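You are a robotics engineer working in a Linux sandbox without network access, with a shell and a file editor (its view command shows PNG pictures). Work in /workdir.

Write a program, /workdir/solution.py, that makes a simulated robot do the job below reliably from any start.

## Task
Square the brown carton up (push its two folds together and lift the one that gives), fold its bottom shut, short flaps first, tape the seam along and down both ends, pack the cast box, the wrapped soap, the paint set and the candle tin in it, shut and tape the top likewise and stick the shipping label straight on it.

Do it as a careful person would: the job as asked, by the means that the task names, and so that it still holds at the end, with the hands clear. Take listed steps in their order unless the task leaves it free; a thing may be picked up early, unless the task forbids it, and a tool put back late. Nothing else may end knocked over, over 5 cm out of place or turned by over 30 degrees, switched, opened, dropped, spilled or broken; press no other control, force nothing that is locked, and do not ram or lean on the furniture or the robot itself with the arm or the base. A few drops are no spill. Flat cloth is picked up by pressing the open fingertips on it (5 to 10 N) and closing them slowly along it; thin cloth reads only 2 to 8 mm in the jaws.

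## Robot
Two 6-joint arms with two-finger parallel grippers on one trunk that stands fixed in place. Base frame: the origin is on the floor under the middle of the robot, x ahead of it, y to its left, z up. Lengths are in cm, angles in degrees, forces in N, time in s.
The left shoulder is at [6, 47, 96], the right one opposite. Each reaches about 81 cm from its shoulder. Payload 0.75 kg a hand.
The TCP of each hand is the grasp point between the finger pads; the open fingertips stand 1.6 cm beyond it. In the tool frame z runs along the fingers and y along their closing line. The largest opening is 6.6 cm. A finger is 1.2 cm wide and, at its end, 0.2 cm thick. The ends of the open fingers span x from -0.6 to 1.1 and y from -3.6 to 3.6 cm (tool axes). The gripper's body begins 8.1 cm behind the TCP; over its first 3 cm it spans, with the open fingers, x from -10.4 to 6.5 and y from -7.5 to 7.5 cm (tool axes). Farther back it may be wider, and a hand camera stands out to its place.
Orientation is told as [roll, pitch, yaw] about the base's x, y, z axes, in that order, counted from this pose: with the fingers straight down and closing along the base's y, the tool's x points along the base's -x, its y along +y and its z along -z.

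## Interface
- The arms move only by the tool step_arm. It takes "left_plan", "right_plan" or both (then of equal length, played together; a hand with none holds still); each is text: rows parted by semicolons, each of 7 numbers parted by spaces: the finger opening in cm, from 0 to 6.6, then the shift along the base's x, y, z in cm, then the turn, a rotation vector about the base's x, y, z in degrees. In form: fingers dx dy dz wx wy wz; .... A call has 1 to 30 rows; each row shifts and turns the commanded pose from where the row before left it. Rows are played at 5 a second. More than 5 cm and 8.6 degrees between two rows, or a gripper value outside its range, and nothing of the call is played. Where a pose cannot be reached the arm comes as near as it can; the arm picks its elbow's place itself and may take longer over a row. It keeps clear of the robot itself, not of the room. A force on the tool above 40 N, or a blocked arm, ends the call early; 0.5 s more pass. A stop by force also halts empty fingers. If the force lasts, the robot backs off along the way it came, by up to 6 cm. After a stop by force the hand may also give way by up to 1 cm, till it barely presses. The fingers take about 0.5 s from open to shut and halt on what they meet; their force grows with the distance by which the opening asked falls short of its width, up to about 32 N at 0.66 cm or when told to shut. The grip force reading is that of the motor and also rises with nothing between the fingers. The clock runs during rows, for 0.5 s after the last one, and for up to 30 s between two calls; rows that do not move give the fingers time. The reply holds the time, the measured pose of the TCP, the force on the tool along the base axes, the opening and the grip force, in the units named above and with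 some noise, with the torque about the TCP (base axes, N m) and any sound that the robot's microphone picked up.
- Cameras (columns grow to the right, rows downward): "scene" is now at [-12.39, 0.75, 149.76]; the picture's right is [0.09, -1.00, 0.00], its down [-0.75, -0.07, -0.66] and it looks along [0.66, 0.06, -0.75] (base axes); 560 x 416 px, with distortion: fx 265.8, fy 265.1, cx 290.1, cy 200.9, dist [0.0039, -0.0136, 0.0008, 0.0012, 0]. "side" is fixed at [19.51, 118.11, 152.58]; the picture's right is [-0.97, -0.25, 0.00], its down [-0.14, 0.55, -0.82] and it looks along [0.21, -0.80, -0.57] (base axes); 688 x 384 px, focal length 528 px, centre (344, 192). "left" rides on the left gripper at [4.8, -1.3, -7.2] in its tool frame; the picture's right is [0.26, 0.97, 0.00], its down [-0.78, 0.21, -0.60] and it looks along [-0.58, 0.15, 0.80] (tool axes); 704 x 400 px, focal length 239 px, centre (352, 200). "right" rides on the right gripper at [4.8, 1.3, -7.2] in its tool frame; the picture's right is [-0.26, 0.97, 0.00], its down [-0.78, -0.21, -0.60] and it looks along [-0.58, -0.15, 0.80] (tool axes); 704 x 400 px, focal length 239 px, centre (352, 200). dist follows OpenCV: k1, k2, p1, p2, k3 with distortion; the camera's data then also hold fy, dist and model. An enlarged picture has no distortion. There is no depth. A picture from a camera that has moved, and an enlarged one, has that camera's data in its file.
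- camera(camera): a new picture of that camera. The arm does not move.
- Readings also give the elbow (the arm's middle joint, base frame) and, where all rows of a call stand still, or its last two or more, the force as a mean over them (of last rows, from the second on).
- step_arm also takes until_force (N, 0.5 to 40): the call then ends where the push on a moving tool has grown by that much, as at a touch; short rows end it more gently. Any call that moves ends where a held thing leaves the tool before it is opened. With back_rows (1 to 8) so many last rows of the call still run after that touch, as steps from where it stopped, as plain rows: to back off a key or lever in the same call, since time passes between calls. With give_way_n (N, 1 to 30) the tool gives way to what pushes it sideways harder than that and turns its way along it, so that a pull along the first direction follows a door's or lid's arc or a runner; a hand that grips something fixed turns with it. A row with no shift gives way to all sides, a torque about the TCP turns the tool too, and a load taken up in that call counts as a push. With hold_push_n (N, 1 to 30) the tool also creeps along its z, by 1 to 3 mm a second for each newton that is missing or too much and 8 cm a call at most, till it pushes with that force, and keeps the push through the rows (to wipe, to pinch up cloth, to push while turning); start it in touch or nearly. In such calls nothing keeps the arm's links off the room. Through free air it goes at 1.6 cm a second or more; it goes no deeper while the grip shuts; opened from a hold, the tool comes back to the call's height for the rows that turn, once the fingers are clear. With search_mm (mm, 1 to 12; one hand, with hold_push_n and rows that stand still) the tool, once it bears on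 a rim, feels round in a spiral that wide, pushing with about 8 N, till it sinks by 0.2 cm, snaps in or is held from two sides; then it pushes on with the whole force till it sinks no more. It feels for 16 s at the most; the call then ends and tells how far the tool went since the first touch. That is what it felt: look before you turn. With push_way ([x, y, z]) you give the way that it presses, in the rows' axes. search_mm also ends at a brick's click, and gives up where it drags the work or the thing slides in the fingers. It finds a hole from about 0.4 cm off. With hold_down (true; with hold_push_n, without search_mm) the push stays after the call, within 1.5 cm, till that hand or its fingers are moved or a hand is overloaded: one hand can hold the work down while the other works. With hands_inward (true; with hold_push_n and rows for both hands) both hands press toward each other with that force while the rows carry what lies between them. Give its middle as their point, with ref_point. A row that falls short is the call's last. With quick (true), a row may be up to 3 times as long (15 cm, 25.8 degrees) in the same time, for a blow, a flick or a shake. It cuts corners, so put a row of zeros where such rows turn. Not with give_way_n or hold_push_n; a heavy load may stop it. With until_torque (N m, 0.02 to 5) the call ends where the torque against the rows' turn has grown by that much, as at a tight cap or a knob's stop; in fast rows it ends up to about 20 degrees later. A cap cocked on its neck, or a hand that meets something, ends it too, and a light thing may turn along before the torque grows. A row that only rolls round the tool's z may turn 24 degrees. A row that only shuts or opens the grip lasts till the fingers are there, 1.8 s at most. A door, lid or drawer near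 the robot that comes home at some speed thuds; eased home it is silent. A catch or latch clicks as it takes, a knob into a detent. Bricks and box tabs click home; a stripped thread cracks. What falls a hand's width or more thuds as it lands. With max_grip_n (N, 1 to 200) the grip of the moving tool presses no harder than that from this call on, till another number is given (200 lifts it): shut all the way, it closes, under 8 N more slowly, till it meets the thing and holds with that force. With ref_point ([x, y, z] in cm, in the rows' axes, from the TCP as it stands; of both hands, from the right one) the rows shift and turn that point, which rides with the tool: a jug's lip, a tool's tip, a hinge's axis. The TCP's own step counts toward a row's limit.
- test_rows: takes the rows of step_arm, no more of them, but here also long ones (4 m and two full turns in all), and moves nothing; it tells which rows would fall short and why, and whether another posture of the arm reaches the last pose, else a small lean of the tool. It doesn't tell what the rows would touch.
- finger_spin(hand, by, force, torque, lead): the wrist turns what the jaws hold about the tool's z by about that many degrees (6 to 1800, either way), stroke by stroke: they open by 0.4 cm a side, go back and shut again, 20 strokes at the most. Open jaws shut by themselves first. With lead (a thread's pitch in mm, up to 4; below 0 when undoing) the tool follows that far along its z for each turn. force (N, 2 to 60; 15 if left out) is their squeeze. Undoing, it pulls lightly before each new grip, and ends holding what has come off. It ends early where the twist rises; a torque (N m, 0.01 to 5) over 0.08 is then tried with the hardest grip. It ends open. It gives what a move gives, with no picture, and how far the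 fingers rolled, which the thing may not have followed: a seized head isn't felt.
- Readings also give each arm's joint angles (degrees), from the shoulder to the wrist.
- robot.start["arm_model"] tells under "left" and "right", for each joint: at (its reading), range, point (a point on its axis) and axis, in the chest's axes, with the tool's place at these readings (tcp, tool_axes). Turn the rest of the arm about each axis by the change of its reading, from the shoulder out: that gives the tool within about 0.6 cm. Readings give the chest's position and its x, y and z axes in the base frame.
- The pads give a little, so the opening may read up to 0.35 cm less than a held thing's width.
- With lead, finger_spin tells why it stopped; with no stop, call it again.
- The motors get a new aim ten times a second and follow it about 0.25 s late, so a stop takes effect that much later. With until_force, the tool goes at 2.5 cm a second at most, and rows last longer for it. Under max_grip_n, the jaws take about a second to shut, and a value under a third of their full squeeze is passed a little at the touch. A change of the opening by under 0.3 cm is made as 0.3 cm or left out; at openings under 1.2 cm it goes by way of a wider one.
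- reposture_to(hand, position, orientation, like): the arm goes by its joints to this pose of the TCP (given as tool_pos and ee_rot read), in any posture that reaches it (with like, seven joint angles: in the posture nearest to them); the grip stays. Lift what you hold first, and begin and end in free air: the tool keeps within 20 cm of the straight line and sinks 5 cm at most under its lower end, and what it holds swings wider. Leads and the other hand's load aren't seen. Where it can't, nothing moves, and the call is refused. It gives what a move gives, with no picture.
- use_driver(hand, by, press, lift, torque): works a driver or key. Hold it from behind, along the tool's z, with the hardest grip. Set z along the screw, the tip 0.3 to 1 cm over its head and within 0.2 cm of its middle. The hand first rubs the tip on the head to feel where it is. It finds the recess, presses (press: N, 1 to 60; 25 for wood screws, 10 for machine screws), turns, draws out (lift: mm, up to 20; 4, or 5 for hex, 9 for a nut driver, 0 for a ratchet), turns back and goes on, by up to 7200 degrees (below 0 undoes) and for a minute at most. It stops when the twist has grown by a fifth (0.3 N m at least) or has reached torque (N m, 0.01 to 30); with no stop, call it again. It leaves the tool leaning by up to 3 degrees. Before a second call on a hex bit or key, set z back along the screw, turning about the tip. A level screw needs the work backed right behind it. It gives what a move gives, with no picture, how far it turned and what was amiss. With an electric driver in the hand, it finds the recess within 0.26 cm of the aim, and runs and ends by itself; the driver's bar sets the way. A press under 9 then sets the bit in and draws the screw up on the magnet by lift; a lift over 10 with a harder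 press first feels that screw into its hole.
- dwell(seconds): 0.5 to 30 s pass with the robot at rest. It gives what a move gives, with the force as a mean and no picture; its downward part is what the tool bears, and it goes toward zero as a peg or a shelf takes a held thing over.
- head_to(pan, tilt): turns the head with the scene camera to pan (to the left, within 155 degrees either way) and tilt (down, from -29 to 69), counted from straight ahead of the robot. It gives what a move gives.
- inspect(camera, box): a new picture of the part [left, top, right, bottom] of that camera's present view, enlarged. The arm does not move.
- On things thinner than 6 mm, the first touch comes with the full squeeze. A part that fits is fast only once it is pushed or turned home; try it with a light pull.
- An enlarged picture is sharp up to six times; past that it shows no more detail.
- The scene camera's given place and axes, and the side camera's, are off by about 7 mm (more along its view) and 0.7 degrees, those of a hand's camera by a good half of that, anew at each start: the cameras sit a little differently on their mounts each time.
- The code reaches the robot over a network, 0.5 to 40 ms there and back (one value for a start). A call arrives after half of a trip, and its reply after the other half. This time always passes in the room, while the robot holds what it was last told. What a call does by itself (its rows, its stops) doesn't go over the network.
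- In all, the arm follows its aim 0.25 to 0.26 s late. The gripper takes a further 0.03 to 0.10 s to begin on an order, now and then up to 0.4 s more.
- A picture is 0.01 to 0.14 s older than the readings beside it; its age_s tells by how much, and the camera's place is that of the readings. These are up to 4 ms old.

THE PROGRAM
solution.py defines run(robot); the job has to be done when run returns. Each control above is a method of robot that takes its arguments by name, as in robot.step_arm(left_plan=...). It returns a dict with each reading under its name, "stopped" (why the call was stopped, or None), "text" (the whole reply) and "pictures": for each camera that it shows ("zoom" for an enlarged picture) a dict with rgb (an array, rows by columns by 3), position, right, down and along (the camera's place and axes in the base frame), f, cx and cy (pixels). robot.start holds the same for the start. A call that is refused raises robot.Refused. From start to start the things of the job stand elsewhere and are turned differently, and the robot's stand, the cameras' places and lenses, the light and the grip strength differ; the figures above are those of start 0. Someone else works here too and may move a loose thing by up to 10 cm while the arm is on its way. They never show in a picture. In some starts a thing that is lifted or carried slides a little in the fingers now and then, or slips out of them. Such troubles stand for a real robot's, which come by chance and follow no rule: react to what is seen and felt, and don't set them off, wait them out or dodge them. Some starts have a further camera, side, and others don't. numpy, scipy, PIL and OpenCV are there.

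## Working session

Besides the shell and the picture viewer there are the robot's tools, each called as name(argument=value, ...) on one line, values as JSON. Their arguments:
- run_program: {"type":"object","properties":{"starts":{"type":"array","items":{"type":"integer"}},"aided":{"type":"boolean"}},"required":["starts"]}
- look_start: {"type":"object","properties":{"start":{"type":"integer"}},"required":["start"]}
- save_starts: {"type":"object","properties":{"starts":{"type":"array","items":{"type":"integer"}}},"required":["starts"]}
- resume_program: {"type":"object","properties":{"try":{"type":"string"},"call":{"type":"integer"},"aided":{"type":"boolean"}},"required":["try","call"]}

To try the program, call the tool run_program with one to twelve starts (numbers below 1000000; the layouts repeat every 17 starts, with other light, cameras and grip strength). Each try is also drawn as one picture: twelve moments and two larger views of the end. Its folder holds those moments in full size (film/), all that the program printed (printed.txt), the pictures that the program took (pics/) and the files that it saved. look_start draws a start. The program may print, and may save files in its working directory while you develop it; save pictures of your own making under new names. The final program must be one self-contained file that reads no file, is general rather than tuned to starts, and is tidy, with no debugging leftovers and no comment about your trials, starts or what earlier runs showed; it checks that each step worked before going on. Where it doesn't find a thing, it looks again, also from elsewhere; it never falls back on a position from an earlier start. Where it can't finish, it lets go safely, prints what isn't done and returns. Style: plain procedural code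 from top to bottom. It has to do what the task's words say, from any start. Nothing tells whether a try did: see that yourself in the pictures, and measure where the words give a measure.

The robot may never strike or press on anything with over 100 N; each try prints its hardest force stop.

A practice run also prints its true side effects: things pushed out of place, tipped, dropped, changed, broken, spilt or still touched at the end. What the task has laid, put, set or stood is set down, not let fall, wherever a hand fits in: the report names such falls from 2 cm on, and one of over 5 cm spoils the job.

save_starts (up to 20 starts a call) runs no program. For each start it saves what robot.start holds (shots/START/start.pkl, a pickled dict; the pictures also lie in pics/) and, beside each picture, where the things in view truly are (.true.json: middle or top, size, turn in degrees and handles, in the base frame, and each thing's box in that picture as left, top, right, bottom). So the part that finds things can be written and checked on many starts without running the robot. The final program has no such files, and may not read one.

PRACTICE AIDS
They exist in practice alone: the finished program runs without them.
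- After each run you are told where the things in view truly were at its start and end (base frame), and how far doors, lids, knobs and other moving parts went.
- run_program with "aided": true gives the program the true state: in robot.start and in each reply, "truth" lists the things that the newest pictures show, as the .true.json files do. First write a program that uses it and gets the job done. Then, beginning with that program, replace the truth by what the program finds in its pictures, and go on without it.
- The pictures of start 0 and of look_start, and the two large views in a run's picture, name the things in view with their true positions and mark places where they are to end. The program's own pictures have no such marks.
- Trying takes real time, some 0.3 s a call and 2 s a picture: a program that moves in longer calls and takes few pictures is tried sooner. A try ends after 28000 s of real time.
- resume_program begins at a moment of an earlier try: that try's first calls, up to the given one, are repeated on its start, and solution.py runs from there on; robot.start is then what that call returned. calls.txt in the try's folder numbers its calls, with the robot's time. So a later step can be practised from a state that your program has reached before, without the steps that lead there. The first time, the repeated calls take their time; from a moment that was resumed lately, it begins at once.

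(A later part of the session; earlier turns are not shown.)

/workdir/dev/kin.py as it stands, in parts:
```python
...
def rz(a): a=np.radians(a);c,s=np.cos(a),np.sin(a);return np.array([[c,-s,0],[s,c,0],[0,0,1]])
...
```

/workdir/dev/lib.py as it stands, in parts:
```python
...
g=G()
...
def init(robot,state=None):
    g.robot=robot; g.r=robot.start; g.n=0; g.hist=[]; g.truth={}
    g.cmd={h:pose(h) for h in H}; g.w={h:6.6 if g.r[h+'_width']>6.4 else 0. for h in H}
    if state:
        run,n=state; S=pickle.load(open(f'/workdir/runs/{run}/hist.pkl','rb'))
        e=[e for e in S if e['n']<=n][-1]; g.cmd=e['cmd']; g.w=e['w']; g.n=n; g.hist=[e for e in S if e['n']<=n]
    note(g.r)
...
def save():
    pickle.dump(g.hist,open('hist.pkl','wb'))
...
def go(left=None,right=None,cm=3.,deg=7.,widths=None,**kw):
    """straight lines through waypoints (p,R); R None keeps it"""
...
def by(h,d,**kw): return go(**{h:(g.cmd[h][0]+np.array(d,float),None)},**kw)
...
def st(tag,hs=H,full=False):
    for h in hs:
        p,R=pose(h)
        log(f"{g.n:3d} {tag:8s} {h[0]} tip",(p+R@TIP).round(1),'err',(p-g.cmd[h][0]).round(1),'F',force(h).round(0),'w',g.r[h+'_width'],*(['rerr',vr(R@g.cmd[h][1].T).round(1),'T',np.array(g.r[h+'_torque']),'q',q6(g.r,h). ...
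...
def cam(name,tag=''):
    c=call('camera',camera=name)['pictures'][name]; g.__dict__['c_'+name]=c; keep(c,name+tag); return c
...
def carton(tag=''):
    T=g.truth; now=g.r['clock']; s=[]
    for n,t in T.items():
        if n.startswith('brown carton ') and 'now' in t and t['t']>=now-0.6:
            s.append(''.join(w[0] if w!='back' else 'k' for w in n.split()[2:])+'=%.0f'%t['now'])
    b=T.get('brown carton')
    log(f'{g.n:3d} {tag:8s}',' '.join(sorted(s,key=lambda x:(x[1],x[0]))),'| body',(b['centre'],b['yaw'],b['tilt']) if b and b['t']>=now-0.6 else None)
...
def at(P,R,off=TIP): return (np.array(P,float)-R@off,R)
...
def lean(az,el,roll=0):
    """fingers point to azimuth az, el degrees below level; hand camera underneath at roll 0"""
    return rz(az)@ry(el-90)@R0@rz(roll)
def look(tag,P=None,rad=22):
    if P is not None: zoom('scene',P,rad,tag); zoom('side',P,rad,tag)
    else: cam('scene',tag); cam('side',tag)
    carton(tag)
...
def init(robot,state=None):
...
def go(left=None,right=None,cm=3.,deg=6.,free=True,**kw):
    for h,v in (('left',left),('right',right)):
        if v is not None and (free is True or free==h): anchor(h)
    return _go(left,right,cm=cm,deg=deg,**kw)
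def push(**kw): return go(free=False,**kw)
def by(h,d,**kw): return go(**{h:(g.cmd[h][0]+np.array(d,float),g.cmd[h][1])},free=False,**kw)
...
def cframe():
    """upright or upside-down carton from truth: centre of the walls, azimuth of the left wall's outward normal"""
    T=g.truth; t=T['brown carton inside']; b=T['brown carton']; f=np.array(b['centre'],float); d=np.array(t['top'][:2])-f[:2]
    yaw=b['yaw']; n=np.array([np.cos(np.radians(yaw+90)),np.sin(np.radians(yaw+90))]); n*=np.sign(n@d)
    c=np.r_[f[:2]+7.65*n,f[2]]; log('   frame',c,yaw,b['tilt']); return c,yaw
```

```bash
cd /workdir; cat dev/lib.py; cat dev/kin.py
```

```text
import numpy as np, pickle, cv2, os, json, time
from kin import *
np.set_printoptions(precision=2,suppress=True,linewidth=170)
H=('left','right')
class G: pass
g=G()
def log(*a):
    with open('log.txt','a') as f: print(*a,file=f)
def init(robot,state=None):
    g.robot=robot; g.r=robot.start; g.n=0; g.hist=[]; g.truth={}
    g.cmd={h:pose(h) for h in H}; g.w={h:6.6 if g.r[h+'_width']>6.4 else 0. for h in H}
    if state:
        run,n=state; S=pickle.load(open(f'/workdir/runs/{run}/hist.pkl','rb'))
        e=[e for e in S if e['n']<=n][-1]; g.cmd=e['cmd']; g.w=e['w']; g.n=n; g.hist=[e for e in S if e['n']<=n]
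    note(g.r)
def note(r):
    for t in r.get('truth',[]): g.truth[t['name']]=dict(t,t=r.get('clock',g.r['clock']))
def call(name,**kw):
    r=getattr(g.robot,name)(**kw)
    if name!='test_rows': g.n+=1
    note(r)
    if 'left_tool_pos' in r: g.r=r
    g.hist.append(dict(n=g.n,name=name,kw=kw,r={k:v for k,v in r.items() if k!='pictures'},cmd=dict(g.cmd),w=dict(g.w)))
    return r
def save():
    pickle.dump(g.hist,open('hist.pkl','wb'))
def pose(h): return np.array(g.r[h+'_tool_pos'],float),rpy(g.r[h+'_ee_rot'])
def force(h): return np.array(g.r[h+'_force'],float)
def interp(a,b,t): return a[0]+(b[0]-a[0])*t, rv(vr(b[1]@a[1].T)*t)@a[1]
def nsteps(a,b,cm,deg): return max(1,int(np.ceil(max(np.linalg.norm(b[0]-a[0])/cm,np.linalg.norm(vr(b[1]@a[1].T))/deg)-1e-6)))
def play(paths,widths=None,**kw):
    """paths: hand -> list of absolute (p,R), one per row"""
    n=max(len(v) for v in paths.values())
    for h in paths: paths[h]=list(paths[h])+[paths[h][-1]]*(n-len(paths[h]))
    for h,w in (widths or {}).items(): g.w[h]=w
    k=int(np.ceil(n/30)); m=int(np.ceil(n/k))
    for i in range(0,n,m):
        plans={}
        for h,path in paths.items():
            rows=[];p,R=g.cmd[h]
            for p2,R2 in path[i:i+m]:
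                d=np.round(p2-p,3); w=np.round(vr(R2@R.T),3); p=p+d; R=rv(w)@R
                rows.append(' '.join('%.3f'%v for v in (g.w[h],*d,*w)))
            plans[h+'_plan']='; '.join(rows); g.cmd[h]=(p,R)
        r=call('step_arm',**plans,**kw)
        extra=[l for l in r['text'].split('\n') if not l.startswith(('left_','right_','clock','chest','head','left joints','right joints','stops so far','stopped in'))]
        if r['stopped'] or extra: log('   !',g.n,(r['stopped'] or '')[:95],extra or '')
        if r['stopped']:
            for h in paths: g.cmd[h]=aim(h)
            g.hist[-1]['cmd']=dict(g.cmd)
            return r
    return r
KP=None
def aim(h):
    if KP is None: return pose(h)
    q=q6(g.r,h); tau=jac(h,q).T@np.r_[g.r[h+'_force'],g.r[h+'_torque']]
    p,R=pose(h); d=jac(h,q)@(-tau/KP)
    return p+d[:3]*100, rv(np.degrees(d[3:]))@R
def go(left=None,right=None,cm=3.,deg=7.,widths=None,**kw):
    """straight lines through waypoints (p,R); R None keeps it"""
    W={h:([v] if isinstance(v,tuple) else list(v)) for h,v in (('left',left),('right',right)) if v is not None}
    n=max(len(v) for v in W.values()); paths={h:[] for h in W}; cur={h:g.cmd[h] for h in W}
    for i in range(n):
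        nxt={}
        for h in W:
            p,R=W[h][min(i,len(W[h])-1)]
            nxt[h]=(cur[h][0] if p is None else np.array(p,float),cur[h][1] if R is None else R)
        k=max(nsteps(cur[h],nxt[h],cm,deg) for h in W)
        for h in W: paths[h]+=[interp(cur[h],nxt[h],(j+1)/k) for j in range(k)]
        cur=nxt
    return play(paths,widths,**kw)
def by(h,d,**kw): return go(**{h:(g.cmd[h][0]+np.array(d,float),None)},**kw)
def grip(h,w,rows=1,**kw): return play({h:[g.cmd[h]]*rows},{h:w},**kw)
def repose(h,p,R,flip=False):
    q=ik(h,p,R,flip)
    r=call('reposture_to',hand=h,position=[float(v) for v in p],orientation=[float(v) for v in to_rpy(R)],like=[float(v) for v in np.insert(q,2,0)])
    g.cmd[h]=(np.array(p,float),R); g.hist[-1]['cmd']=dict(g.cmd)
    if r['stopped']: log('   !',r['stopped'])
    return r
def st(tag,hs=H,full=False):
    for h in hs:
        p,R=pose(h)
        log(f"{g.n:3d} {tag:8s} {h[0]} tip",(p+R@TIP).round(1),'err',(p-g.cmd[h][0]).round(1),'F',force(h).round(0),'w',g.r[h+'_width'],*(['rerr',vr(R@g.cmd[h][1].T).round(1),'T',np.array(g.r[h+'_torque']),'q',q6(g.r,h).round(0)] if full else []))
def proj(c,P):
    d=np.atleast_2d(P)-c['position']; z=d@c['along']; x=d@c['right']/z; y=d@c['down']/z
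    if 'dist' in c:
        k1,k2,p1,p2,k3=c['dist']; r2=x*x+y*y; k=1+k1*r2+k2*r2**2+k3*r2**3
        x,y=x*k+2*p1*x*y+p2*(r2+2*x*x),y*k+p1*(r2+2*y*y)+2*p2*x*y
    return np.column_stack([c['cx']+c['f']*x,c['cy']+c.get('fy',c['f'])*y])
def keep(c,name):
    os.makedirs('my',exist_ok=True); b=f'my/{g.n:03d}_{name}'
    cv2.imwrite(b+'.png',c['rgb'][:,:,::-1]); pickle.dump(dict({k:v for k,v in c.items() if k!='rgb'},r={k:v for k,v in g.r.items() if k!='pictures'},truth=dict(g.truth)),open(b+'.pkl','wb'))
def cam(name,tag=''):
    c=call('camera',camera=name)['pictures'][name]; g.__dict__['c_'+name]=c; keep(c,name+tag); return c
def zoom(name,P,rad,tag=''):
    c=g.__dict__.get('c_'+name) if name in('scene','side') else None
    if c is None: c=g.robot.start['pictures'].get(name) if name in('scene','side') else None
    if c is None: c=cam(name)
    g.__dict__['c_'+name]=c
    u,v=proj(c,np.array(P,float))[0]; Hh,Ww=c['rgb'].shape[:2]
    b=min(c['f']*rad/((np.array(P)-c['position'])@c['along']),Hh/2-1); a=b*Ww/Hh
    u=np.clip(u,a,Ww-a); v=np.clip(v,b,Hh-b)
    z=call('inspect',camera=name,box=[int(u-a),int(v-b),int(u+a),int(v+b)])['pictures']['zoom']; keep(z,name+'Z'+tag); return z
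def carton(tag=''):
    T=g.truth; now=g.r['clock']; s=[]
    for n,t in T.items():
        if n.startswith('brown carton ') and 'now' in t and t['t']>=now-0.6:
            s.append(''.join(w[0] if w!='back' else 'k' for w in n.split()[2:])+'=%.0f'%t['now'])
    b=T.get('brown carton')
    log(f'{g.n:3d} {tag:8s}',' '.join(sorted(s,key=lambda x:(x[1],x[0]))),'| body',(b['centre'],b['yaw'],b['tilt']) if b and b['t']>=now-0.6 else None)
TIP=np.array([0.25,0,1.6])
def at(P,R,off=TIP): return (np.array(P,float)-R@off,R)
def tip(h,off=TIP): p,R=pose(h); return p+R@off
def ctip(h,off=TIP): p,R=g.cmd[h]; return p+R@off
def lean(az,el,roll=0):
    """fingers point to azimuth az, el degrees below level; hand camera underneath at roll 0"""
    return rz(az)@ry(el-90)@R0@rz(roll)
def look(tag,P=None,rad=22):
    if P is not None: zoom('scene',P,rad,tag); zoom('side',P,rad,tag)
    else: cam('scene',tag); cam('side',tag)
    carton(tag)
def touch(h,d,n=4,cm=0.3,**kw):
    r=by(h,d,cm=cm,until_force=n,**kw); return bool(r['stopped'])
def settle(hs,n=1):
    for _ in range(n):
        tg={h:g.cmd[h] for h in hs}
        play({h:[(2*tg[h][0]-pose(h)[0],tg[h][1])] for h in hs})
def frame0():
    t=g.truth['brown carton inside']; a=t['yaw']+90; Rc=rz(a); c=np.array(t['top'],float)+Rc@[4.2,0,0]; c[2]=74
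    return c,a,Rc
def loadpic(b):
    if b.endswith('.png'): b=b[:-4]
    c=pickle.load(open(b+'.pkl','rb')) if os.path.exists(b+'.pkl') else {k:(np.array(v) if isinstance(v,list) else v) for k,v in json.load(open(b+'.json')).items()}
    c['rgb']=cv2.imread(b+'.png')[:,:,::-1].copy(); return c
def ray(c,uv):
    uv=np.atleast_2d(uv).astype(float); xy=(uv-[c['cx'],c['cy']])/[c['f'],c.get('fy',c['f'])]
    if 'dist' in c: xy=cv2.undistortPoints(xy[:,None],np.eye(3),np.array(c['dist'],float))[:,0]
    return xy[:,:1]*c['right']+xy[:,1:]*c['down']+c['along']
def onz(c,uv,z):
    d=ray(c,uv); return c['position']+d*((z-c['position'][2])/d[:,2])[:,None]
def thing(n):
    t=g.truth.get(n); log(f'{g.n:3d}',n,t and (t['centre'],t['yaw'],t['tilt'],t.get('handles'),t['foot_top_z'],'age %.1f'%(g.r['clock']-t['t'])))
def fine(h,P,n=2):
    """bring the measured TCP to P"""
    for _ in range(n):
        e=np.array(P)-pose(h)[0]
        if np.abs(e).max()>0.15: by(h,e)
from scipy.optimize import least_squares
GH=np.array([-9.36,-1.66,0]); ROL=np.array([14.15,-5.05,0.1])
def gunpose(R_guess):
    t=g.truth['red tape gun']; c=np.array(t['centre'],float); hd=np.array(t['handles'][0],float)-c
    def f(w):
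        R=rv(w)@R_guess; A=np.abs(R[2])@[15.35,6.25,2.9]
        return np.r_[(R@GH-hd)/0.06,(np.degrees(np.arccos(np.clip(R[2,2],-1,1)))-t['tilt'])/0.4,(A-(t['foot_top_z'][1]-t['foot_top_z'][0])/2)/0.15,w/30]
    return c,rv(least_squares(f,np.zeros(3)).x)@R_guess
def gun(tag,h='right',pic=True):
    if pic: cam('scene',tag)
    p,R=pose(h); c,Rg=gunpose(R@g.Rrel); g.Rrel=R.T@Rg; g.prel=R.T@(c-p)
    log(f'{g.n:3d} {tag:7s} roller',(c+Rg@ROL).round(1),'gx',Rg[:,0].round(2),'rel',vr(g.Rrel@R0).round(0),(g.Rrel.T@-g.prel).round(1),'err',(p-g.cmd[h][0]).round(1),'F',force(h).round(0),'T',np.array(g.r[h+'_torque']),'w',g.r[h+'_width'])
    return c,Rg
def gunR(az,lean):
    """gun travelling toward azimuth az, handle leaning forward by lean"""
    return rz(az)@ry(lean)@np.column_stack([[0,0,-1],[-1,0,0],[0,1,0]])
def gunat(P,Rg):
    R=Rg@g.Rrel.T; return (np.array(P,float)-Rg@ROL-R@g.prel,R)

# ---- motion layer v2: backlash compensation, re-anchoring in free air
PLAY=np.array([0.2,0.82,0.5,0,0,0])
def init(robot,state=None):
    g.robot=robot; g.r=robot.start; g.n=0; g.hist=[]; g.truth={}
    g.cmd={h:pose(h) for h in H}; g.aim=dict(g.cmd); g.lag={h:np.zeros(6) for h in H}; g.w={h:6.6 if g.r[h+'_width']>6.4 else 0. for h in H}; g.keep={}
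    if state:
        run,n=state; S=pickle.load(open(f'/workdir/runs/{run}/hist.pkl','rb'))
        g.hist=[e for e in S if e['n']<=n]; e=g.hist[-1]; g.cmd=dict(e['cmd']); g.w=dict(e['w']); g.n=n
        g.aim=dict(e.get('aim',e['cmd'])); g.lag=dict(e.get('lag',g.lag)); g.keep=dict(e.get('keep',{}))
        for e in g.hist: note(e['r'])
        for k,v in g.keep.items(): setattr(g,k,v)
    note(g.r)
def stamp(): g.hist[-1].update(cmd=dict(g.cmd),aim=dict(g.aim),lag=dict(g.lag),w=dict(g.w),keep={k:getattr(g,k) for k in ('Rrel','prel','K') if hasattr(g,k)})
_call=call
def call(name,**kw):
    if g.hist: stamp()
    r=_call(name,**kw); stamp(); return r
def anchor(h):
    g.cmd[h]=pose(h); q=ik(h,*g.cmd[h]); g.aim[h]=g.cmd[h] if q is None else fk(h,q+g.lag[h])
def play(paths,widths=None,**kw):
    n=max(len(v) for v in paths.values())
    for h in paths: paths[h]=list(paths[h])+[paths[h][-1]]*(n-len(paths[h]))
    for h,w in (widths or {}).items(): g.w[h]=w
    k=int(np.ceil(n/30)); m=int(np.ceil(n/k))
    for i in range(0,n,m):
        plans={}; new={}
        for h,path in paths.items():
            rows=[];p,R=g.aim[h]; q0=ik(h,*g.cmd[h]); lag=g.lag[h]
            for P in path[i:i+m]:
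                q=ik(h,*P)
                if q is None: log('   ?? no ik',h,P[0]); p2,R2=P
                else:
                    if q0 is not None: lag=np.clip(lag+np.clip(8*(q-q0),-PLAY,PLAY),-PLAY,PLAY)
                    p2,R2=fk(h,q+lag)
                q0=q
                d=np.round(p2-p,3); w=np.round(vr(R2@R.T),3); p=p+d; R=rv(w)@R
                rows.append(' '.join('%.3f'%v for v in (g.w[h],*d,*w)))
            plans[h+'_plan']='; '.join(rows); new[h]=(P,(p,R),lag)
        r=call('step_arm',**plans,**kw)
        for h in new: g.cmd[h],g.aim[h],g.lag[h]=new[h]
        extra=[l[:170] for l in r['text'].split('\n') if not l.startswith(('left_','right_','clock','chest','head','left joints','right joints','stops so far','stopped in'))]
        if r['stopped'] or extra: log('   !',g.n,(r['stopped'] or '')[:80],extra or '')
        if r['stopped']:
            for h in paths: g.lag[h]=np.zeros(6); anchor(h)
            stamp(); return r
        stamp()
    return r
_go=go
def go(left=None,right=None,cm=3.,deg=6.,free=True,**kw):
    for h,v in (('left',left),('right',right)):
        if v is not None and (free is True or free==h): anchor(h)
    return _go(left,right,cm=cm,deg=deg,**kw)
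def push(**kw): return go(free=False,**kw)
def by(h,d,**kw): return go(**{h:(g.cmd[h][0]+np.array(d,float),g.cmd[h][1])},free=False,**kw)
def cpose():
    """carton frame from truth: origin mid of tube, columns: long axis (to left wall), front->back, bottom->top"""
    T=g.truth; t=T['brown carton inside']; b=T['brown carton']
    return b['centre'],b['yaw'],b['tilt'],t['top']
def cframe():
    """upright or upside-down carton from truth: centre of the walls, azimuth of the left wall's outward normal"""
    T=g.truth; t=T['brown carton inside']; b=T['brown carton']; f=np.array(b['centre'],float); d=np.array(t['top'][:2])-f[:2]
    yaw=b['yaw']; n=np.array([np.cos(np.radians(yaw+90)),np.sin(np.radians(yaw+90))]); n*=np.sign(n@d)
    c=np.r_[f[:2]+7.65*n,f[2]]; log('   frame',c,yaw,b['tilt']); return c,yaw
import numpy as np
from scipy.spatial.transform import Rotation as Rot
SH={'left':np.array([6.,47,96]),'right':np.array([6.,-47,96])}
SG={'left':-1.,'right':1.}
LIM=np.array([[-175,175],[-104,70],[2,178],[-175,175],[-105,126],[-175,175.]])
R0=np.diag([-1.,1,-1])
def rx(a): a=np.radians(a);c,s=np.cos(a),np.sin(a);return np.array([[1,0,0],[0,c,-s],[0,s,c]])
def ry(a): a=np.radians(a);c,s=np.cos(a),np.sin(a);return np.array([[c,0,s],[0,1,0],[-s,0,c]])
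def rz(a): a=np.radians(a);c,s=np.cos(a),np.sin(a);return np.array([[c,-s,0],[s,c,0],[0,0,1]])
def rv(v): return Rot.from_rotvec(np.radians(v)).as_matrix()
def vr(R): return np.degrees(Rot.from_matrix(R).as_rotvec())
def rpy(e): return rz(e[2])@ry(e[1])@rx(e[0])@R0
def to_rpy(R): return Rot.from_matrix(R@R0.T).as_euler('xyz',degrees=True)
UA=np.array([5.955,0,30.0]); FA=30.0; HA=19.98
def fk(h,q,full=False):
    s=SG[h]; R1=rz(s*q[0]); R2=R1@ry(q[1]); e=SH[h]+R2@UA; R3=R2@ry(q[2]); w=e+R3[:,2]*FA
    R4=R3@rz(s*q[3]); R5=R4@ry(q[4]); R6=R5@rz(s*q[5]); p=w+R6[:,2]*HA
    if not full: return p,R6
    ax=np.array([[0,0,s],R1[:,1],R1[:,1],s*R3[:,2],R4[:,1],s*R6[:,2]]); pt=np.array([SH[h],SH[h],e,w,w,w])
    return p,R6,ax,pt
def jac(h,q):
    p,R,ax,pt=fk(h,q,True)
    return np.vstack([np.cross(ax,(p-pt)/100).T,ax.T])
def ik(h,p,R,flip=False):
    s=SG[h]; w=np.asarray(p)-R[:,2]*HA-SH[h]; a=np.degrees(np.arctan2(w[1],w[0])); r=np.hypot(w[0],w[1]); d=np.hypot(r,w[2]); L=np.linalg.norm(UA)
    c=(d*d-L*L-FA*FA)/(2*L*FA)
    if abs(c)>1: return None
    b=np.arccos(c); up=np.degrees(np.arctan2(r,w[2])-np.arctan2(FA*np.sin(b),L+FA*np.cos(b))); off=np.degrees(np.arctan2(UA[0],UA[2]))
    q2=up-off; q3=np.degrees(b)+off
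    M=(rz(a)@ry(q2+q3)).T@R
    q5=np.degrees(np.arccos(np.clip(M[2,2],-1,1))); q4=np.degrees(np.arctan2(M[1,2],M[0,2])); q6=np.degrees(np.arctan2(M[2,1],-M[2,0]))
    if flip: q5=-q5; q4=(q4+360)%360-180; q6=(q6+360)%360-180
    return np.array([s*a,q2,q3,s*q4,q5,s*q6])
def margin(q): return -1 if q is None else float(np.min(np.minimum(q-LIM[:,0],LIM[:,1]-q)))
def tool(z,y):
    z=np.array(z,float);z/=np.linalg.norm(z);y=np.array(y,float);y-=z*(y@z);y/=np.linalg.norm(y)
    return np.column_stack([np.cross(y,z),y,z])
def q6(r,h): return np.delete(np.array(r[h+'_joint angles'],float),2)
```

```bash
cd /workdir; cat runs/023_start11/solution.py; echo -----; cat runs/024_start11/solution.py; cat runs/024_start11/log.txt; ls runs/024_start11/my; cat runs/020_start11/solution.py | head -70
```

```text
import sys; sys.path.insert(0,'/workdir/dev')
from lib import *
def run(robot):
    init(robot,('021_start11',85))
    try: main()
    finally: save()
def main():
    c=np.array([38.2,-8.1,0]); A=160; Rc=rz(A); W=lambda u,v,z:c+Rc@[u,v,z]
    RL=lean(A+90,76); RR=lean(A-90,76)
    def hands(u,z): return dict(left=at(W(u,1.5,z),RL),right=at(W(-u,-1.5,z),RR))
    go(**hands(9.5,97),widths=dict(left=6.6,right=6.6)); cam('scene'); carton()
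    go(**hands(9.0,90),cm=1); st('a'); carton()
    go(**hands(9.0,87.5),cm=1); st('b'); carton()
    for w,u in ((4.5,9.5),(3,10.2),(2,10.6),(1,10.7)):
        push(**hands(u,87.5),widths=dict(left=w,right=w),max_grip_n=20); call('dwell',seconds=0.5); st('w'); carton()
    look('f',W(0,0,92),16)
    def release():
        push(**hands(9,87.5),widths=dict(left=6.6,right=6.6),cm=0.5); go(**hands(9,96),cm=1.5); cam('scene'); carton('rel')
    release(); call('dwell',seconds=10); carton('10s')
    go(**hands(9.0,87.5),cm=1); push(**hands(10.7,87.5),widths=dict(left=1,right=1),cm=0.5); carton(); call('dwell',seconds=10); carton(); release()
    look('e',W(0,0,92),16); cframe()
-----
import sys; sys.path.insert(0,'/workdir/dev')
from lib import *
def run(robot):
    init(robot,('023_start11',112))
    try: main()
    finally: save()
def main():
    c=np.array([38.4,-8.3,0]); A=158; Rc=rz(A); W=lambda u,v,z:c+Rc@[u,-v,z]   # v to the left
    RL=lean(A+90,30); RR=lean(A-90,45); U=6; Z=91.5
    def hands(t,r,dz=0):
        v=7.85-r*np.sin(np.radians(t)); z=Z+0.4+r*np.cos(np.radians(t))+dz
        return dict(left=at(W(U,v,z),RL),right=at(W(U,-v,z),RR))
    go(left=at(W(9,1.5,101),None or g.cmd['left'][1]),right=at(W(-9,-1.5,101),g.cmd['right'][1]))
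    go(left=[at(W(7,6,104),lean(A+90,60)),at(W(U,13,104),RL)],right=[at(W(-5,-6,104),lean(A-90,60)),at(W(U,-13,104),RR)],widths=dict(left=0,right=6.6))
    go(**hands(-30,5.5),cm=1.5,max_grip_n=200); st('pre',full=True); cam('scene'); carton()
    t0=-30
    for T in (0,20,40,60,80,90):
        P=[hands(t,5.0 if t<50 else 5.0-(t-50)/50) for t in range(t0+10,T+1,10)]; t0=T
        push(**{h:[p[h] for p in P] for h in H},cm=0.7); st('t%d'%T); carton()
        if T in (40,90): look('f',W(0,0,92),16); cam('scene')
    by('right',[0,0,-0.6]); st('pr'); carton()
    push(left=at(W(U,0.5,Z+1.0),RL),cm=0.7); push(left=at(W(U,-2,Z+1.0),RL),cm=0.7); st('sl'); carton()
    by('left',[0,0,-1.4],cm=0.5); st('pr'); carton()
    go(right=at(W(U,-10,Z+8),RR),cm=1); st('off'); look('e',W(0,0,92),16); cframe()
    go(right=([40,-40,95],R0)); cam('scene'); thing('red tape gun')
    t=g.truth['red tape gun']; O=np.array(t['centre']); O[2]=74; Rg=rz(t['yaw']); R=Rg@R0
    P=O+Rg@[-6.0,-1.72,0]+[0.7,0,0]
    go(right=(P+[0,0,12],R)); go(right=(P+[0,0,2.3],R),cm=1); st('dn',['right'])
    grip('right',0,2,max_grip_n=200); by('right',[0,0,22],cm=1.5); g.Rrel=R0@ry(28); gun('held'); carton()
115 pre      l tip [36.3  3.9 97.1] err [-0.5  0.2  0.4] F [2. 0. 2.] w 0.0 rerr [-0.4 -0.2 -0.4] T [ 0.05  0.08 -0.15] q [  35.   25.   90.   66.   68. -107.]
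115 pre      r tip [ 28.7 -16.   96.7] err [-0.2 -0.1  0.1] F [2. 1. 4.] w 6.58 rerr [-0.1  0.3 -0.2] T [-0.13  0.1   0.12] q [ 45. -16. 134.  41.  25. -55.]
116          fbf=-1 kbf=-1 lbf=102 rbf=101 ftf=0 ktf=1 kw=90 lw=90 rw=90 | body ([35.1, -15.3, 86.4], -22.0, 90)
117 t0       l tip [35.3  1.5 97.2] err [-0.4  0.2  0.3] F [-5.  4.  1.] w 0.0
117 t0       r tip [ 29.7 -13.4  96.8] err [-0.2 -0.  -0.1] F [-4. -4. -1.] w 6.58
117          fbf=0 kbf=0 lbf=102 rbf=101 ftf=0 ktf=1 kw=90 lw=90 rw=90 | body ([35.0, -15.0, 86.4], -22.0, 90)
118 t20      l tip [35.3  0.2 97. ] err [0.1 0.6 0.4] F [-3.  9.  1.] w 0.0
118 t20      r tip [ 30.3 -11.9  96.3] err [-0.2 -0.2 -0.3] F [-6. -9.  1.] w 6.58
118          fbf=12 kbf=11 lbf=102 rbf=101 ftf=0 ktf=1 kw=91 lw=89 rw=89 | body ([34.7, -14.9, 86.4], -25.0, 90)
119 t40      l tip [34.9 -1.2 96.3] err [0.3 0.6 0.6] F [-2.  9.  2.] w 0.0
119 t40      r tip [ 31.  -10.5  95.6] err [-0.1 -0.1 -0.1] F [ -5. -10.   4.] w 6.58
119          fbf=28 kbf=25 lbf=102 rbf=101 ftf=0 ktf=2 kw=91 lw=89 rw=89 | body ([34.7, -14.8, 86.4], -25.0, 90)
122 f        fbf=28 kbf=25 lbf=102 rbf=101 ftf=0 ktf=2 kw=91 lw=89 rw=89 | body ([34.7, -14.8, 86.4], -25.0, 90)
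124 t60      l tip [34.4 -2.3 95.6] err [0.1 0.4 1.3] F [4. 2. 8.] w 0.0
124 t60      r tip [31.4 -9.5 94.8] err [-0.1 -0.   0.5] F [-1. -2.  9.] w 6.58
124          fbf=42 kbf=37 lbf=102 rbf=101 ftf=1 ltf=-0 kw=91 lw=89 rw=89 | body ([34.7, -14.9, 86.4], -25.0, 90)
125 t80      l tip [34.  -2.7 94.2] err [-0.2  0.1  1.5] F [ 4. -0. 10.] w 0.0
125 t80      r tip [31.5 -9.1 93.7] err [-0.   0.2  1. ] F [ 1.  1. 11.] w 6.58
125          fbf=60 kbf=49 lbf=102 rbf=101 ftf=3 ltf=-0 kw=91 lw=89 rw=89 | body ([34.6, -15.1, 86.4], -25.0, 90)
126 t90      l tip [33.9 -2.6 93.7] err [-0.3  0.1  1.7] F [ 2. -0. 11.] w 0.0
126 t90      r tip [31.5 -9.3 92.9] err [-0.   0.2  1. ] F [ 1.  2. 10.] w 6.58
126          fbf=71 kbf=52 lbf=102 rbf=101 ftf=6 ltf=-0 kw=91 lw=89 rw=89 | body ([34.4, -15.5, 86.4], -25.0, 90)
128 f        fbf=71 kbf=52 lbf=102 rbf=101 ftf=6 ltf=-0 kw=91 lw=89 rw=89 | body ([34.4, -15.5, 86.4], -25.0, 90)
130 pr       l tip [33.9 -2.6 93.5] err [-0.3  0.1  1.5] F [ 2.  0. 10.] w 0.0
130 pr       r tip [31.4 -9.2 92.1] err [-0.1  0.2  0.8] F [1. 3. 8.] w 6.58
130          fbf=84 kbf=52 lbf=102 rbf=101 ftf=8 ltf=-0 kw=91 lw=89 rw=89 | body ([34.3, -15.7, 86.3], -25.0, 90)
132 sl       l tip [32.6 -7.3 93.4] err [0.5 0.6 0.8] F [-1. 12.  5.] w 0.0
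132 sl       r tip [31.6 -9.7 91.5] err [ 0.1 -0.3  0.2] F [-0. -2.  6.] w 6.58
132          fbf=91 kbf=63 lbf=102 rbf=101 ftf=18 ltf=-0 kw=93 lw=87 rw=87 | body ([33.7, -18.5, 86.0], -22.0, 88)
133 pr       l tip [31.8 -7.6 92.2] err [-0.3  0.3  1.1] F [1. 1. 8.] w 0.0
133 pr       r tip [31.6 -9.7 91.4] err [ 0.1 -0.3  0.1] F [ 2. -0.  5.] w 6.61
133          fbf=91 kbf=77 lbf=102 rbf=101 ftf=18 ltf=0 kw=92 lw=88 rw=88 | body ([33.7, -18.5, 86.0], -22.0, 88)
134 off      l tip [31.7 -7.7 92. ] err [-0.4  0.3  0.9] F [2. 1. 6.] w 0.0
134 off      r tip [ 29.  -15.   99.3] err [-0.1  0.3 -0.2] F [ 3.  4. -1.] w 6.58
136 e        fbf=50 kbf=82 lbf=102 rbf=101 ktf=1 ltf=0 kw=93 lw=87 rw=87 | body ([33.8, -18.0, 86.2], -21.0, 89)
   frame [ 36.54 -10.86  86.2 ] -21.0 89
138 red tape gun ([44.0, -37.9, 76.9], 16.0, 0, [[35.5, -42.1, 76.9]], [74.0, 79.8], 'age 24.6')
140 dn       r tip [ 39.1 -41.1  74.6] err [-0.1  0.2 -0.1] F [ 2. -0.  3.] w 6.58
143 held    roller [ 56.6 -39.6  85.8] gx [ 0.77  0.22 -0.59] rel [-4. 36.  2.] [-6.2 -1.8 -0.5] err [ 0.3  0.2 -0.8] F [ 1. -0. -8.] T [-0.18  0.13  0.01] w 2.17
143          fbf=50 kbf=85 lbf=102 rbf=101 ktf=1 ltf=0 kw=93 lw=87 | body ([33.9, -18.0, 86.3], -21.0, 90)
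116_scene.pkl
116_scene.png
120_sceneZf.pkl
120_sceneZf.png
121_side.pkl
121_side.png
122_sideZf.pkl
122_sideZf.png
123_scene.pkl
123_scene.png
127_sceneZf.pkl
127_sceneZf.png
128_sideZf.pkl
128_sideZf.png
129_scene.pkl
129_scene.png
135_sceneZe.pkl
135_sceneZe.png
136_sideZe.pkl
136_sideZe.png
138_scene.pkl
138_scene.png
143_sceneheld.pkl
143_sceneheld.png
import sys; sys.path.insert(0,'/workdir/dev')
from lib import *
def run(robot):
    init(robot,('013_start11',42))
    try: main()
    finally: save()
def hands(P,a,el,d=11.1):
    R=lean(a,el); return dict(left=at(P+rz(a)@[0,d,0],R),right=at(P+rz(a)@[0,-d,0],R))
def main():
    C=np.array([37.6,9.2,81.85]); a=1; e0=36
    P=C+rz(a)@[-9.2,0,1.8]; back=-lean(a,e0)[:,2]
    go(left=([30,32,102],None),right=([30,-12,102],None),widths=dict(left=3.5,right=3.5))
    go(**hands(P+back*5+[0,0,10],a,e0)); go(**hands(P+back*5,a,e0))
    go(**hands(P,a,e0),cm=1); st('b')
    play({h:[g.cmd[h]]*2 for h in H},dict(left=0,right=0),max_grip_n=12)
    P1=np.array([35,0,97.5])
    W=[hands(P+(P1-P)*t+[0,0,7*np.sin(np.pi*t**0.8)],a,e0+88*t) for t in np.linspace(0.05,1,20)]
    push(**{h:[w[h] for w in W] for h in H},cm=1.5,deg=4); st('t',full=True); cam('scene'); carton()
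    push(**hands(P1-[0,0,2.2],a,e0+88),cm=0.5); st('dn'); carton()
    play({h:[g.cmd[h]]*2 for h in H},dict(left=3,right=3),max_grip_n=200)
    go(**hands(P1+[0,0,4],a,100),cm=1); look('e',P1-[0,0,9])
    c,yaw=cframe()
    Rc=rz(yaw+90); G=c+Rc@[-7.65,0,0]; G[2]=95.5
    go(left=([30,35,108],lean(0,70)),right=[(g.cmd['right'][0]+[0,0,3],None),at(G+[0,0,8],lean(yaw+90-90,90))]); st('pre',full=True)
    go(right=at(G,lean(yaw,90)),cm=1); grip('right',0,2); st('g',['right']); cam('scene'); carton()
    c1=np.array([39,-8,0.]); W=[]
    for t in np.linspace(0.05,1,20):
        A=yaw+90+t*(75-yaw-90); p=c+(c1-c)*t+rz(A)@[-7.65,0,0]; p[2]=95.6; W.append(at(p,lean(A-90,90)))
    push(right=W,cm=1,deg=4); st('yaw',['right'],1); carton()
    grip('right',3,2); by('right',[0,0,6]); look('y',[39,-8,88]); cframe()
```

View /workdir/v/a.png

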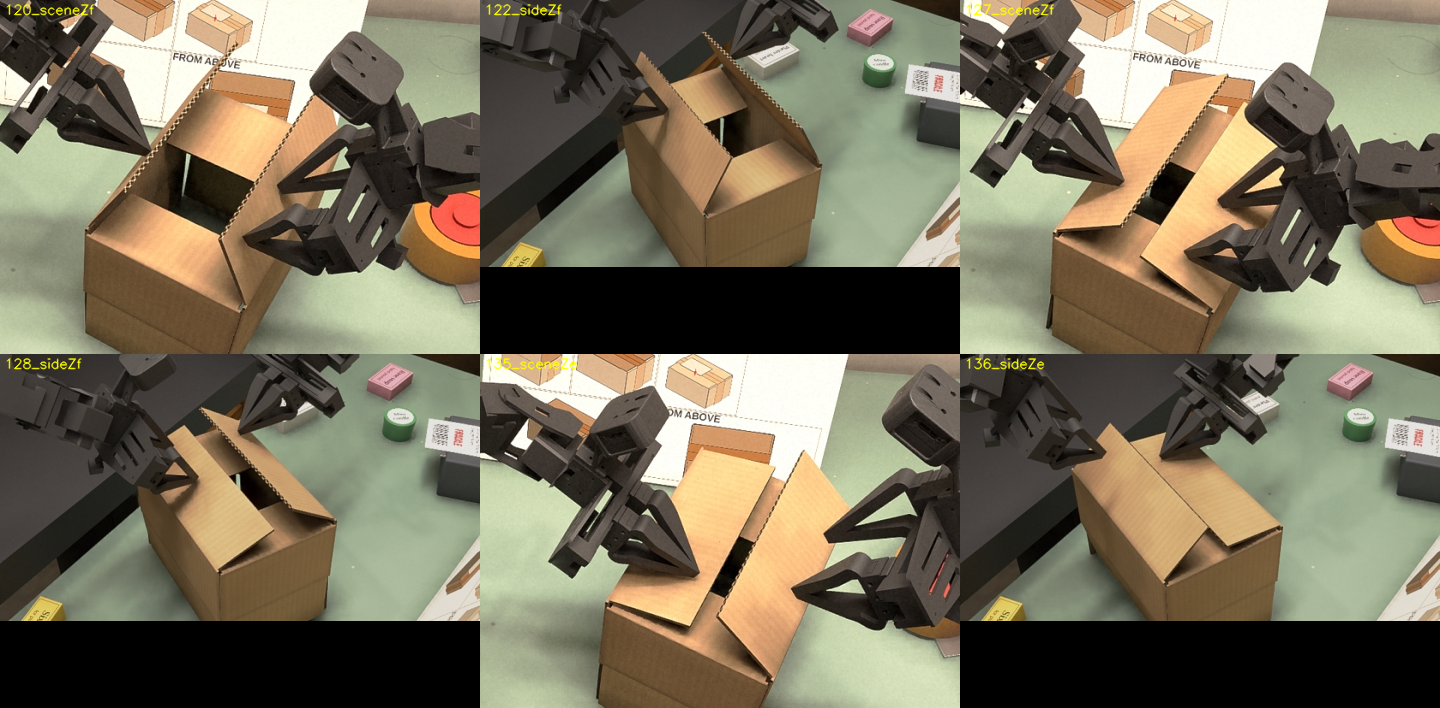

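View /workdir/start0/pics/000_scene.png

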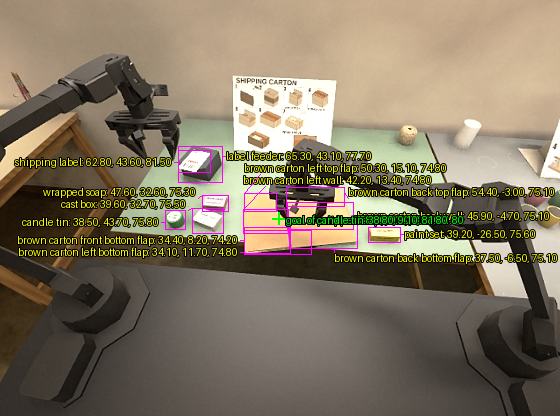

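```bash
cd /workdir; cat > solution.py <<'E'
import sys; sys.path.insert(0,'/workdir/dev')
from lib import *
def run(robot):
    init(robot,('023_start11',112))
    try: main()
    finally: save()
def main():
    c=np.array([38.2,-8.3,0]); A=158; Rc=rz(A); W=lambda u,v,z:c+Rc@[u,-v,z]   # v to the left
    RL=lean(A+90,45); RR=lean(A-90,45); Z=91.2
    def arc(t,r=6.0):
        s,k=np.sin(np.radians(t)),np.cos(np.radians(t)); o=0.2+0.85*abs(np.sin(np.radians(t-45)))
        return 7.65-r*s+o*k, Z+r*k+o*s
    def hands(t):
        v,z=arc(t); return dict(left=at(W(0,v,z),RL),right=at(W(0,-v,z),RR))
    go(left=at(W(9,1.5,101),g.cmd['left'][1]),right=at(W(-9,-1.5,101),g.cmd['right'][1]))
    go(left=[at(W(5,6,104),lean(A+90,60)),at(W(0,13,104),RL)],right=[at(W(-5,-6,104),lean(A-90,60)),at(W(0,-13,104),RR)],widths=dict(left=6.6,right=6.6))
    go(**hands(-25),cm=1.5,max_grip_n=200); st('pre'); cam('scene'); carton()
    t0=-25
    for T in (15,45,75,95,105):
        P=[hands(t) for t in range(t0+10,T+1,10)]; t0=T
        push(**{h:[p[h] for p in P] for h in H},cm=0.7); st('t%d'%T); carton()
    look('f',W(0,0,92),16)
    by('right',[0,0,-0.3]); st('pr'); carton()
    push(left=[hands(t)['left'] for t in range(90,-1,-10)],cm=1); st('off'); cam('scene'); carton(); cframe()
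    RH=lean(A+180,55); w=3.2
    go(left=[at(W(2,12,102),RL),at(W(7.5,7,102),RH)],widths=dict(left=w))
    def hold(t):
        v,z=arc(t); return at(W(7.5,v-w/2,z),RH)
    go(left=hold(10),cm=1); st('h',['left'],1); cam('scene'); carton()
    t0=10
    for T in (50,80,100,110):
        push(left=[hold(t) for t in range(t0+10,T+1,10)],cm=0.7); t0=T; st('t%d'%T); carton()
    look('h',W(0,0,92),16)
    go(right=at(W(0,-8,Z+7),RR),cm=1); st('off'); look('e',W(0,0,92),16); cframe()
E
```

```text
(no output)
```

resume_program(try="023_start11", call=112, aided=true)

```text
start 11: the program ran to its end; ended at 205 s after 27 calls; force stops 0; side effects: order carton back bottom is still touched; order carton front bottom is still touched; picture: runs/025_start11/film.png
truly, at the start (base frame, cm): brown carton middle [36.7, 6.3, 74.2], turned -86.0 degrees; cast box middle [25.5, 25.1, 75.5], turned -113.0 degrees; brown carton inside top [32.5, 6.0, 81.8], turned -86.0 degrees; wrapped soap middle [35.7, 46.4, 75.3], turned -97.0 degrees; paint set middle [23.5, -31.2, 75.6], turned -77.0 degrees; candle tin middle [42.9, 34.3, 75.8], turned 36.0 degrees; shipping label middle [55.2, 29.6, 81.5], turned -72.0 degrees; brown carton back bottom flap middle [29.2, -9.3, 75.1], turned to 0.0 degrees (shut 90.0, open 0.0); brown carton front bottom flap middle [28.1, 5.6, 74.2], turned to 0.0 degrees (shut 90.0, open 0.0); brown carton left bottom flap middle [28.2, 9.2, 74.8], turned to 0.0 degrees (shut 90.0, open 0.0); brown carton back wall middle [37.8, -8.6, 75.1], turned to 178.0 degrees (shut 90.0, open 0.0); brown carton left wall middle [36.4, 9.8, 74.8], turned to 2.0 degrees (shut 90.0, open 0.0); brown carton right bottom flap middle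 [29.9, -12.8, 74.4], turned to -0.0 degrees (shut 90.0, open 0.0); brown carton right wall middle [38.1, -12.2, 74.4], turned to 2.0 degrees (shut 90.0, open 0.0); label feeder middle [57.6, 30.4, 77.7], turned -72.0 degrees; brown carton left top flap middle [44.6, 10.5, 74.8], turned to 0.0 degrees (shut 90.0, open 0.0)
truly, at the end (base frame, cm): brown carton middle [34.9, -15.8, 86.4], turned -22.0 degrees; cast box middle [25.5, 27.2, 75.5], turned -107.0 degrees; brown carton inside top [37.7, -8.7, 90.6], turned -22.0 degrees; wrapped soap middle [35.7, 46.4, 75.3], turned -97.0 degrees; paint set middle [23.5, -31.2, 75.6], turned -77.0 degrees; candle tin middle [42.9, 34.3, 75.8], turned 36.0 degrees; shipping label middle [55.2, 29.6, 81.5], turned -72.0 degrees; brown carton left bottom flap middle [30.7, -5.9, 89.7], turned to 107.4 degrees (shut 90.0, open 0.0); brown carton left wall middle [27.3, -4.5, 86.4], turned to 89.9 degrees (shut 90.0, open 0.0); brown carton front bottom flap middle [36.3, -12.3, 91.2], turned to 90.3 degrees (shut 90.0, open 0.0); brown carton back bottom flap middle [39.2, -5.1, 91.1], turned to 91.4 degrees (shut 90.0, open 0.0); brown carton back wall middle [40.6, -1.5, 86.4], turned to 90.1 degrees (shut 90.0, open 0.0); brown carton right bottom flap middle [44.7, -11.5, 89.7], turned to 107.5 degrees (shut 90.0, open 0.0); brown carton left top flap middle [27.4, -4.5, 78.1], turned to -0.0 degrees (shut 90.0, open 0.0); brown carton right wall middle [48.1, -12.8, 86.4], turned to 89.9 degrees (shut 90.0, open 0.0); brown carton back top flap middle [40.7, -1.3, 77.8], turned to -3.5 degrees (shut 90.0, open 0.0)
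truly, parts that move: brown carton back bottom flap turns from 90 (shut) to 0 (open) degrees: 0 at the start, -0.6 to 91.4 on the way, 91.4 at the end; brown carton front bottom flap turns from 90 (shut) to 0 (open) degrees: 0 at the start, -1.3 to 91.3 on the way, 90.3 at the end; brown carton left bottom flap turns from 90 (shut) to 0 (open) degrees: 0 at the start, 0 to 107.4 on the way, 107.4 at the end; brown carton back wall turns from 90 (shut) to 0 (open) degrees: 178 at the start, 90 to 178 on the way, 90.1 at the end; brown carton left wall turns from 90 (shut) to 0 (open) degrees: 2 at the start, 2 to 90 on the way, 89.9 at the end; brown carton right bottom flap turns from 90 (shut) to 0 (open) degrees: -0 at the start, -0 to 107.5 on the way, 107.5 at the end; brown carton right wall turns from 90 (shut) to 0 (open) degrees: 2 at the start, 2 to 90 on the way, 89.9 at the end; brown carton left top flap turns from 90 (shut) to 0 (open) degrees: 0 at the start, 0 to 0 on the way, -0 at the end
```

```bash
cd /workdir; ./show 3 480 Z
```

```text
runs/025_start11
115 pre      l tip [42.   2.2 96.2] err [-0.4  0.3  0. ] F [2. 0. 2.] w 6.61
115 pre      r tip [ 33.6 -18.7  96.3] err [-0.4 -0.1  0. ] F [2. 1. 4.] w 6.58
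116          fbf=-1 kbf=-1 lbf=102 rbf=101 ftf=0 ktf=1 kw=90 lw=90 rw=90 | body ([35.1, -15.3, 86.4], -22.0, 90)
117 t15      l tip [40.8 -1.6 97.1] err [ 0.1  0.5 -0. ] F [-6.  9. -0.] w 6.61
117 t15      r tip [ 35.3 -14.7  97. ] err [-0.4 -0.2 -0.2] F [-6. -7. -1.] w 6.58
117          fbf=9 kbf=8 lbf=102 rbf=101 ftf=0 ktf=1 kw=90 lw=90 rw=90 | body ([35.1, -15.2, 86.4], -22.0, 90)
118 t45      l tip [40.1 -4.3 96. ] err [0.5 0.7 0.4] F [-4. 11.  2.] w 6.58
118 t45      r tip [ 36.5 -11.8  95.6] err [-0.3 -0.2 -0. ] F [-6. -8.  4.] w 6.58
118          fbf=39 kbf=33 lbf=102 rbf=101 ftf=0 ktf=1 kw=90 lw=90 rw=90 | body ([35.1, -15.2, 86.4], -22.0, 90)
119 t75      l tip [39.3 -6.  94. ] err [0.3 0.5 0.7] F [ 5. -0.  8.] w 6.58
119 t75      r tip [ 37.1 -10.1  93.7] err [-0.3  0.   0.3] F [-6. -7.  6.] w 6.58
119          fbf=65 kbf=58 lbf=102 rbf=101 ftf=-0 ktf=2 kw=90 lw=90 rw=90 | body ([35.1, -15.1, 86.4], -22.0, 90)
120 t95      l tip [38.9 -6.6 92.3] err [0.1 0.2 0.7] F [ 4. -1.  7.] w 6.58
120 t95      r tip [37.3 -9.7 92. ] err [-0.3  0.1  0.5] F [2. 1. 7.] w 6.58
120          fbf=86 kbf=78 lbf=102 rbf=101 ftf=0 ktf=2 kw=90 lw=90 rw=90 | body ([35.2, -15.1, 86.4], -22.0, 90)
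121 t105     l tip [38.7 -6.7 91.3] err [-0.1  0.1  0.7] F [ 2. -2.  7.] w 6.61
121 t105     r tip [37.4 -9.5 91.6] err [-0.2  0.3  1. ] F [ 2.  1. 11.] w 6.58
121          fbf=91 kbf=88 lbf=102 rbf=101 ftf=0 ktf=2 kw=90 lw=90 rw=90 | body ([35.2, -15.2, 86.4], -22.0, 90)
124 f        fbf=91 kbf=88 lbf=102 rbf=101 ftf=0 ktf=2 kw=90 lw=90 rw=90 | body ([35.2, -15.2, 86.4], -22.0, 90)
125 pr       l tip [38.5 -6.7 91.2] err [-0.3  0.1  0.7] F [ 2. -1.  6.] w 6.61
125 pr       r tip [37.5 -9.5 91.6] err [-0.1  0.3  1.3] F [ 1.  0. 12.] w 6.58
125          fbf=91 kbf=89 lbf=102 rbf=101 ftf=0 ktf=2 kw=90 lw=90 rw=90 | body ([35.2, -15.2, 86.4], -22.0, 90)
126 off      l tip [41.2 -0.4 96.4] err [-0.2  0.  -0.8] F [ 8. -7.  0.] w 6.61
126 off      r tip [37.5 -9.5 91.6] err [-0.1  0.3  1.3] F [ 1.  2. 16.] w 6.58
127          fbf=91 kbf=46 lbf=102 rbf=102 ftf=2 rtf=0 kw=90 lw=90 rw=90 | body ([35.1, -15.3, 86.4], -22.0, 90)
   frame [37.97 -8.21 86.4 ] -22.0 90
129 h        l tip [33.3  0.1 97.2] err [-0.1  0.3 -0.1] F [ 1. -1.  3.] w 3.18 rerr [ 0.8 -0.1  0.6] T [0.13 0.07 0.1 ] q [ 70.  21.  82. -31.  57.  61.]
130          fbf=91 kbf=46 lbf=102 rbf=102 ftf=2 rtf=0 kw=90 lw=90 rw=90 | body ([35.1, -15.3, 86.4], -22.0, 90)
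131 t50      l tip [32.  -3.7 95.3] err [0.1 0.3 0. ] F [-3. 10. -0.] w 3.22
131 t50      r tip [37.5 -9.5 91.6] err [-0.1  0.2  1.3] F [ 1.  1. 16.] w 6.58
131          fbf=91 kbf=51 lbf=102 rbf=102 ftf=2 rtf=0 kw=90 lw=90 rw=90 | body ([35.1, -15.4, 86.4], -22.0, 90)
132 t80      l tip [31.6 -4.9 93.3] err [0.2 0.4 0.4] F [-1.  8.  3.] w 3.22
132 t80      r tip [37.5 -9.5 91.6] err [-0.1  0.2  1.3] F [ 0.  0. 15.] w 6.58
132          fbf=91 kbf=76 lbf=102 rbf=102 ftf=3 ltf=-0 kw=90 lw=90 rw=90 | body ([35.0, -15.4, 86.4], -22.0, 90)
133 t100     l tip [31.4 -5.3 92. ] err [0.1 0.2 0.9] F [-0. -1. 11.] w 3.22
133 t100     r tip [37.5 -9.5 91.6] err [-0.1  0.2  1.3] F [ 2.  1. 13.] w 6.58
133          fbf=91 kbf=91 lbf=102 rbf=102 ftf=4 ltf=-0 kw=90 lw=90 rw=90 | body ([35.0, -15.7, 86.4], -22.0, 90)
134 t110     l tip [31.3 -5.4 92. ] err [0.  0.  1.9] F [-3. -0. 17.] w 3.22
134 t110     r tip [37.5 -9.6 91.5] err [-0.1  0.2  1.2] F [ 1. -0. 13.] w 6.58
134          fbf=91 kbf=91 lbf=105 rbf=105 ftf=6 ltf=-0 kw=90 lw=90 rw=90 | body ([34.9, -15.8, 86.4], -22.0, 90)
136 h        fbf=91 kbf=91 lbf=106 rbf=106 ftf=6 ltf=-0 kw=90 lw=90 rw=90 | body ([34.9, -15.8, 86.4], -22.0, 90)
137 off      l tip [31.3 -5.4 92. ] err [0.  0.  1.9] F [-3.  2. 20.] w 3.22
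137 off      r tip [ 35.1 -16.1  96.6] err [-0.1 -0.3 -1.5] F [ 5.  3. -1.] w 6.58
139 e        fbf=90 kbf=91 lbf=107 rbf=108 ktf=-4 ltf=-0 kw=90 lw=90 rw=90 | body ([34.9, -15.8, 86.4], -22.0, 90)
   frame [37.77 -8.71 86.4 ] -22.0 90
139 204.8 s inspect
10:45
```

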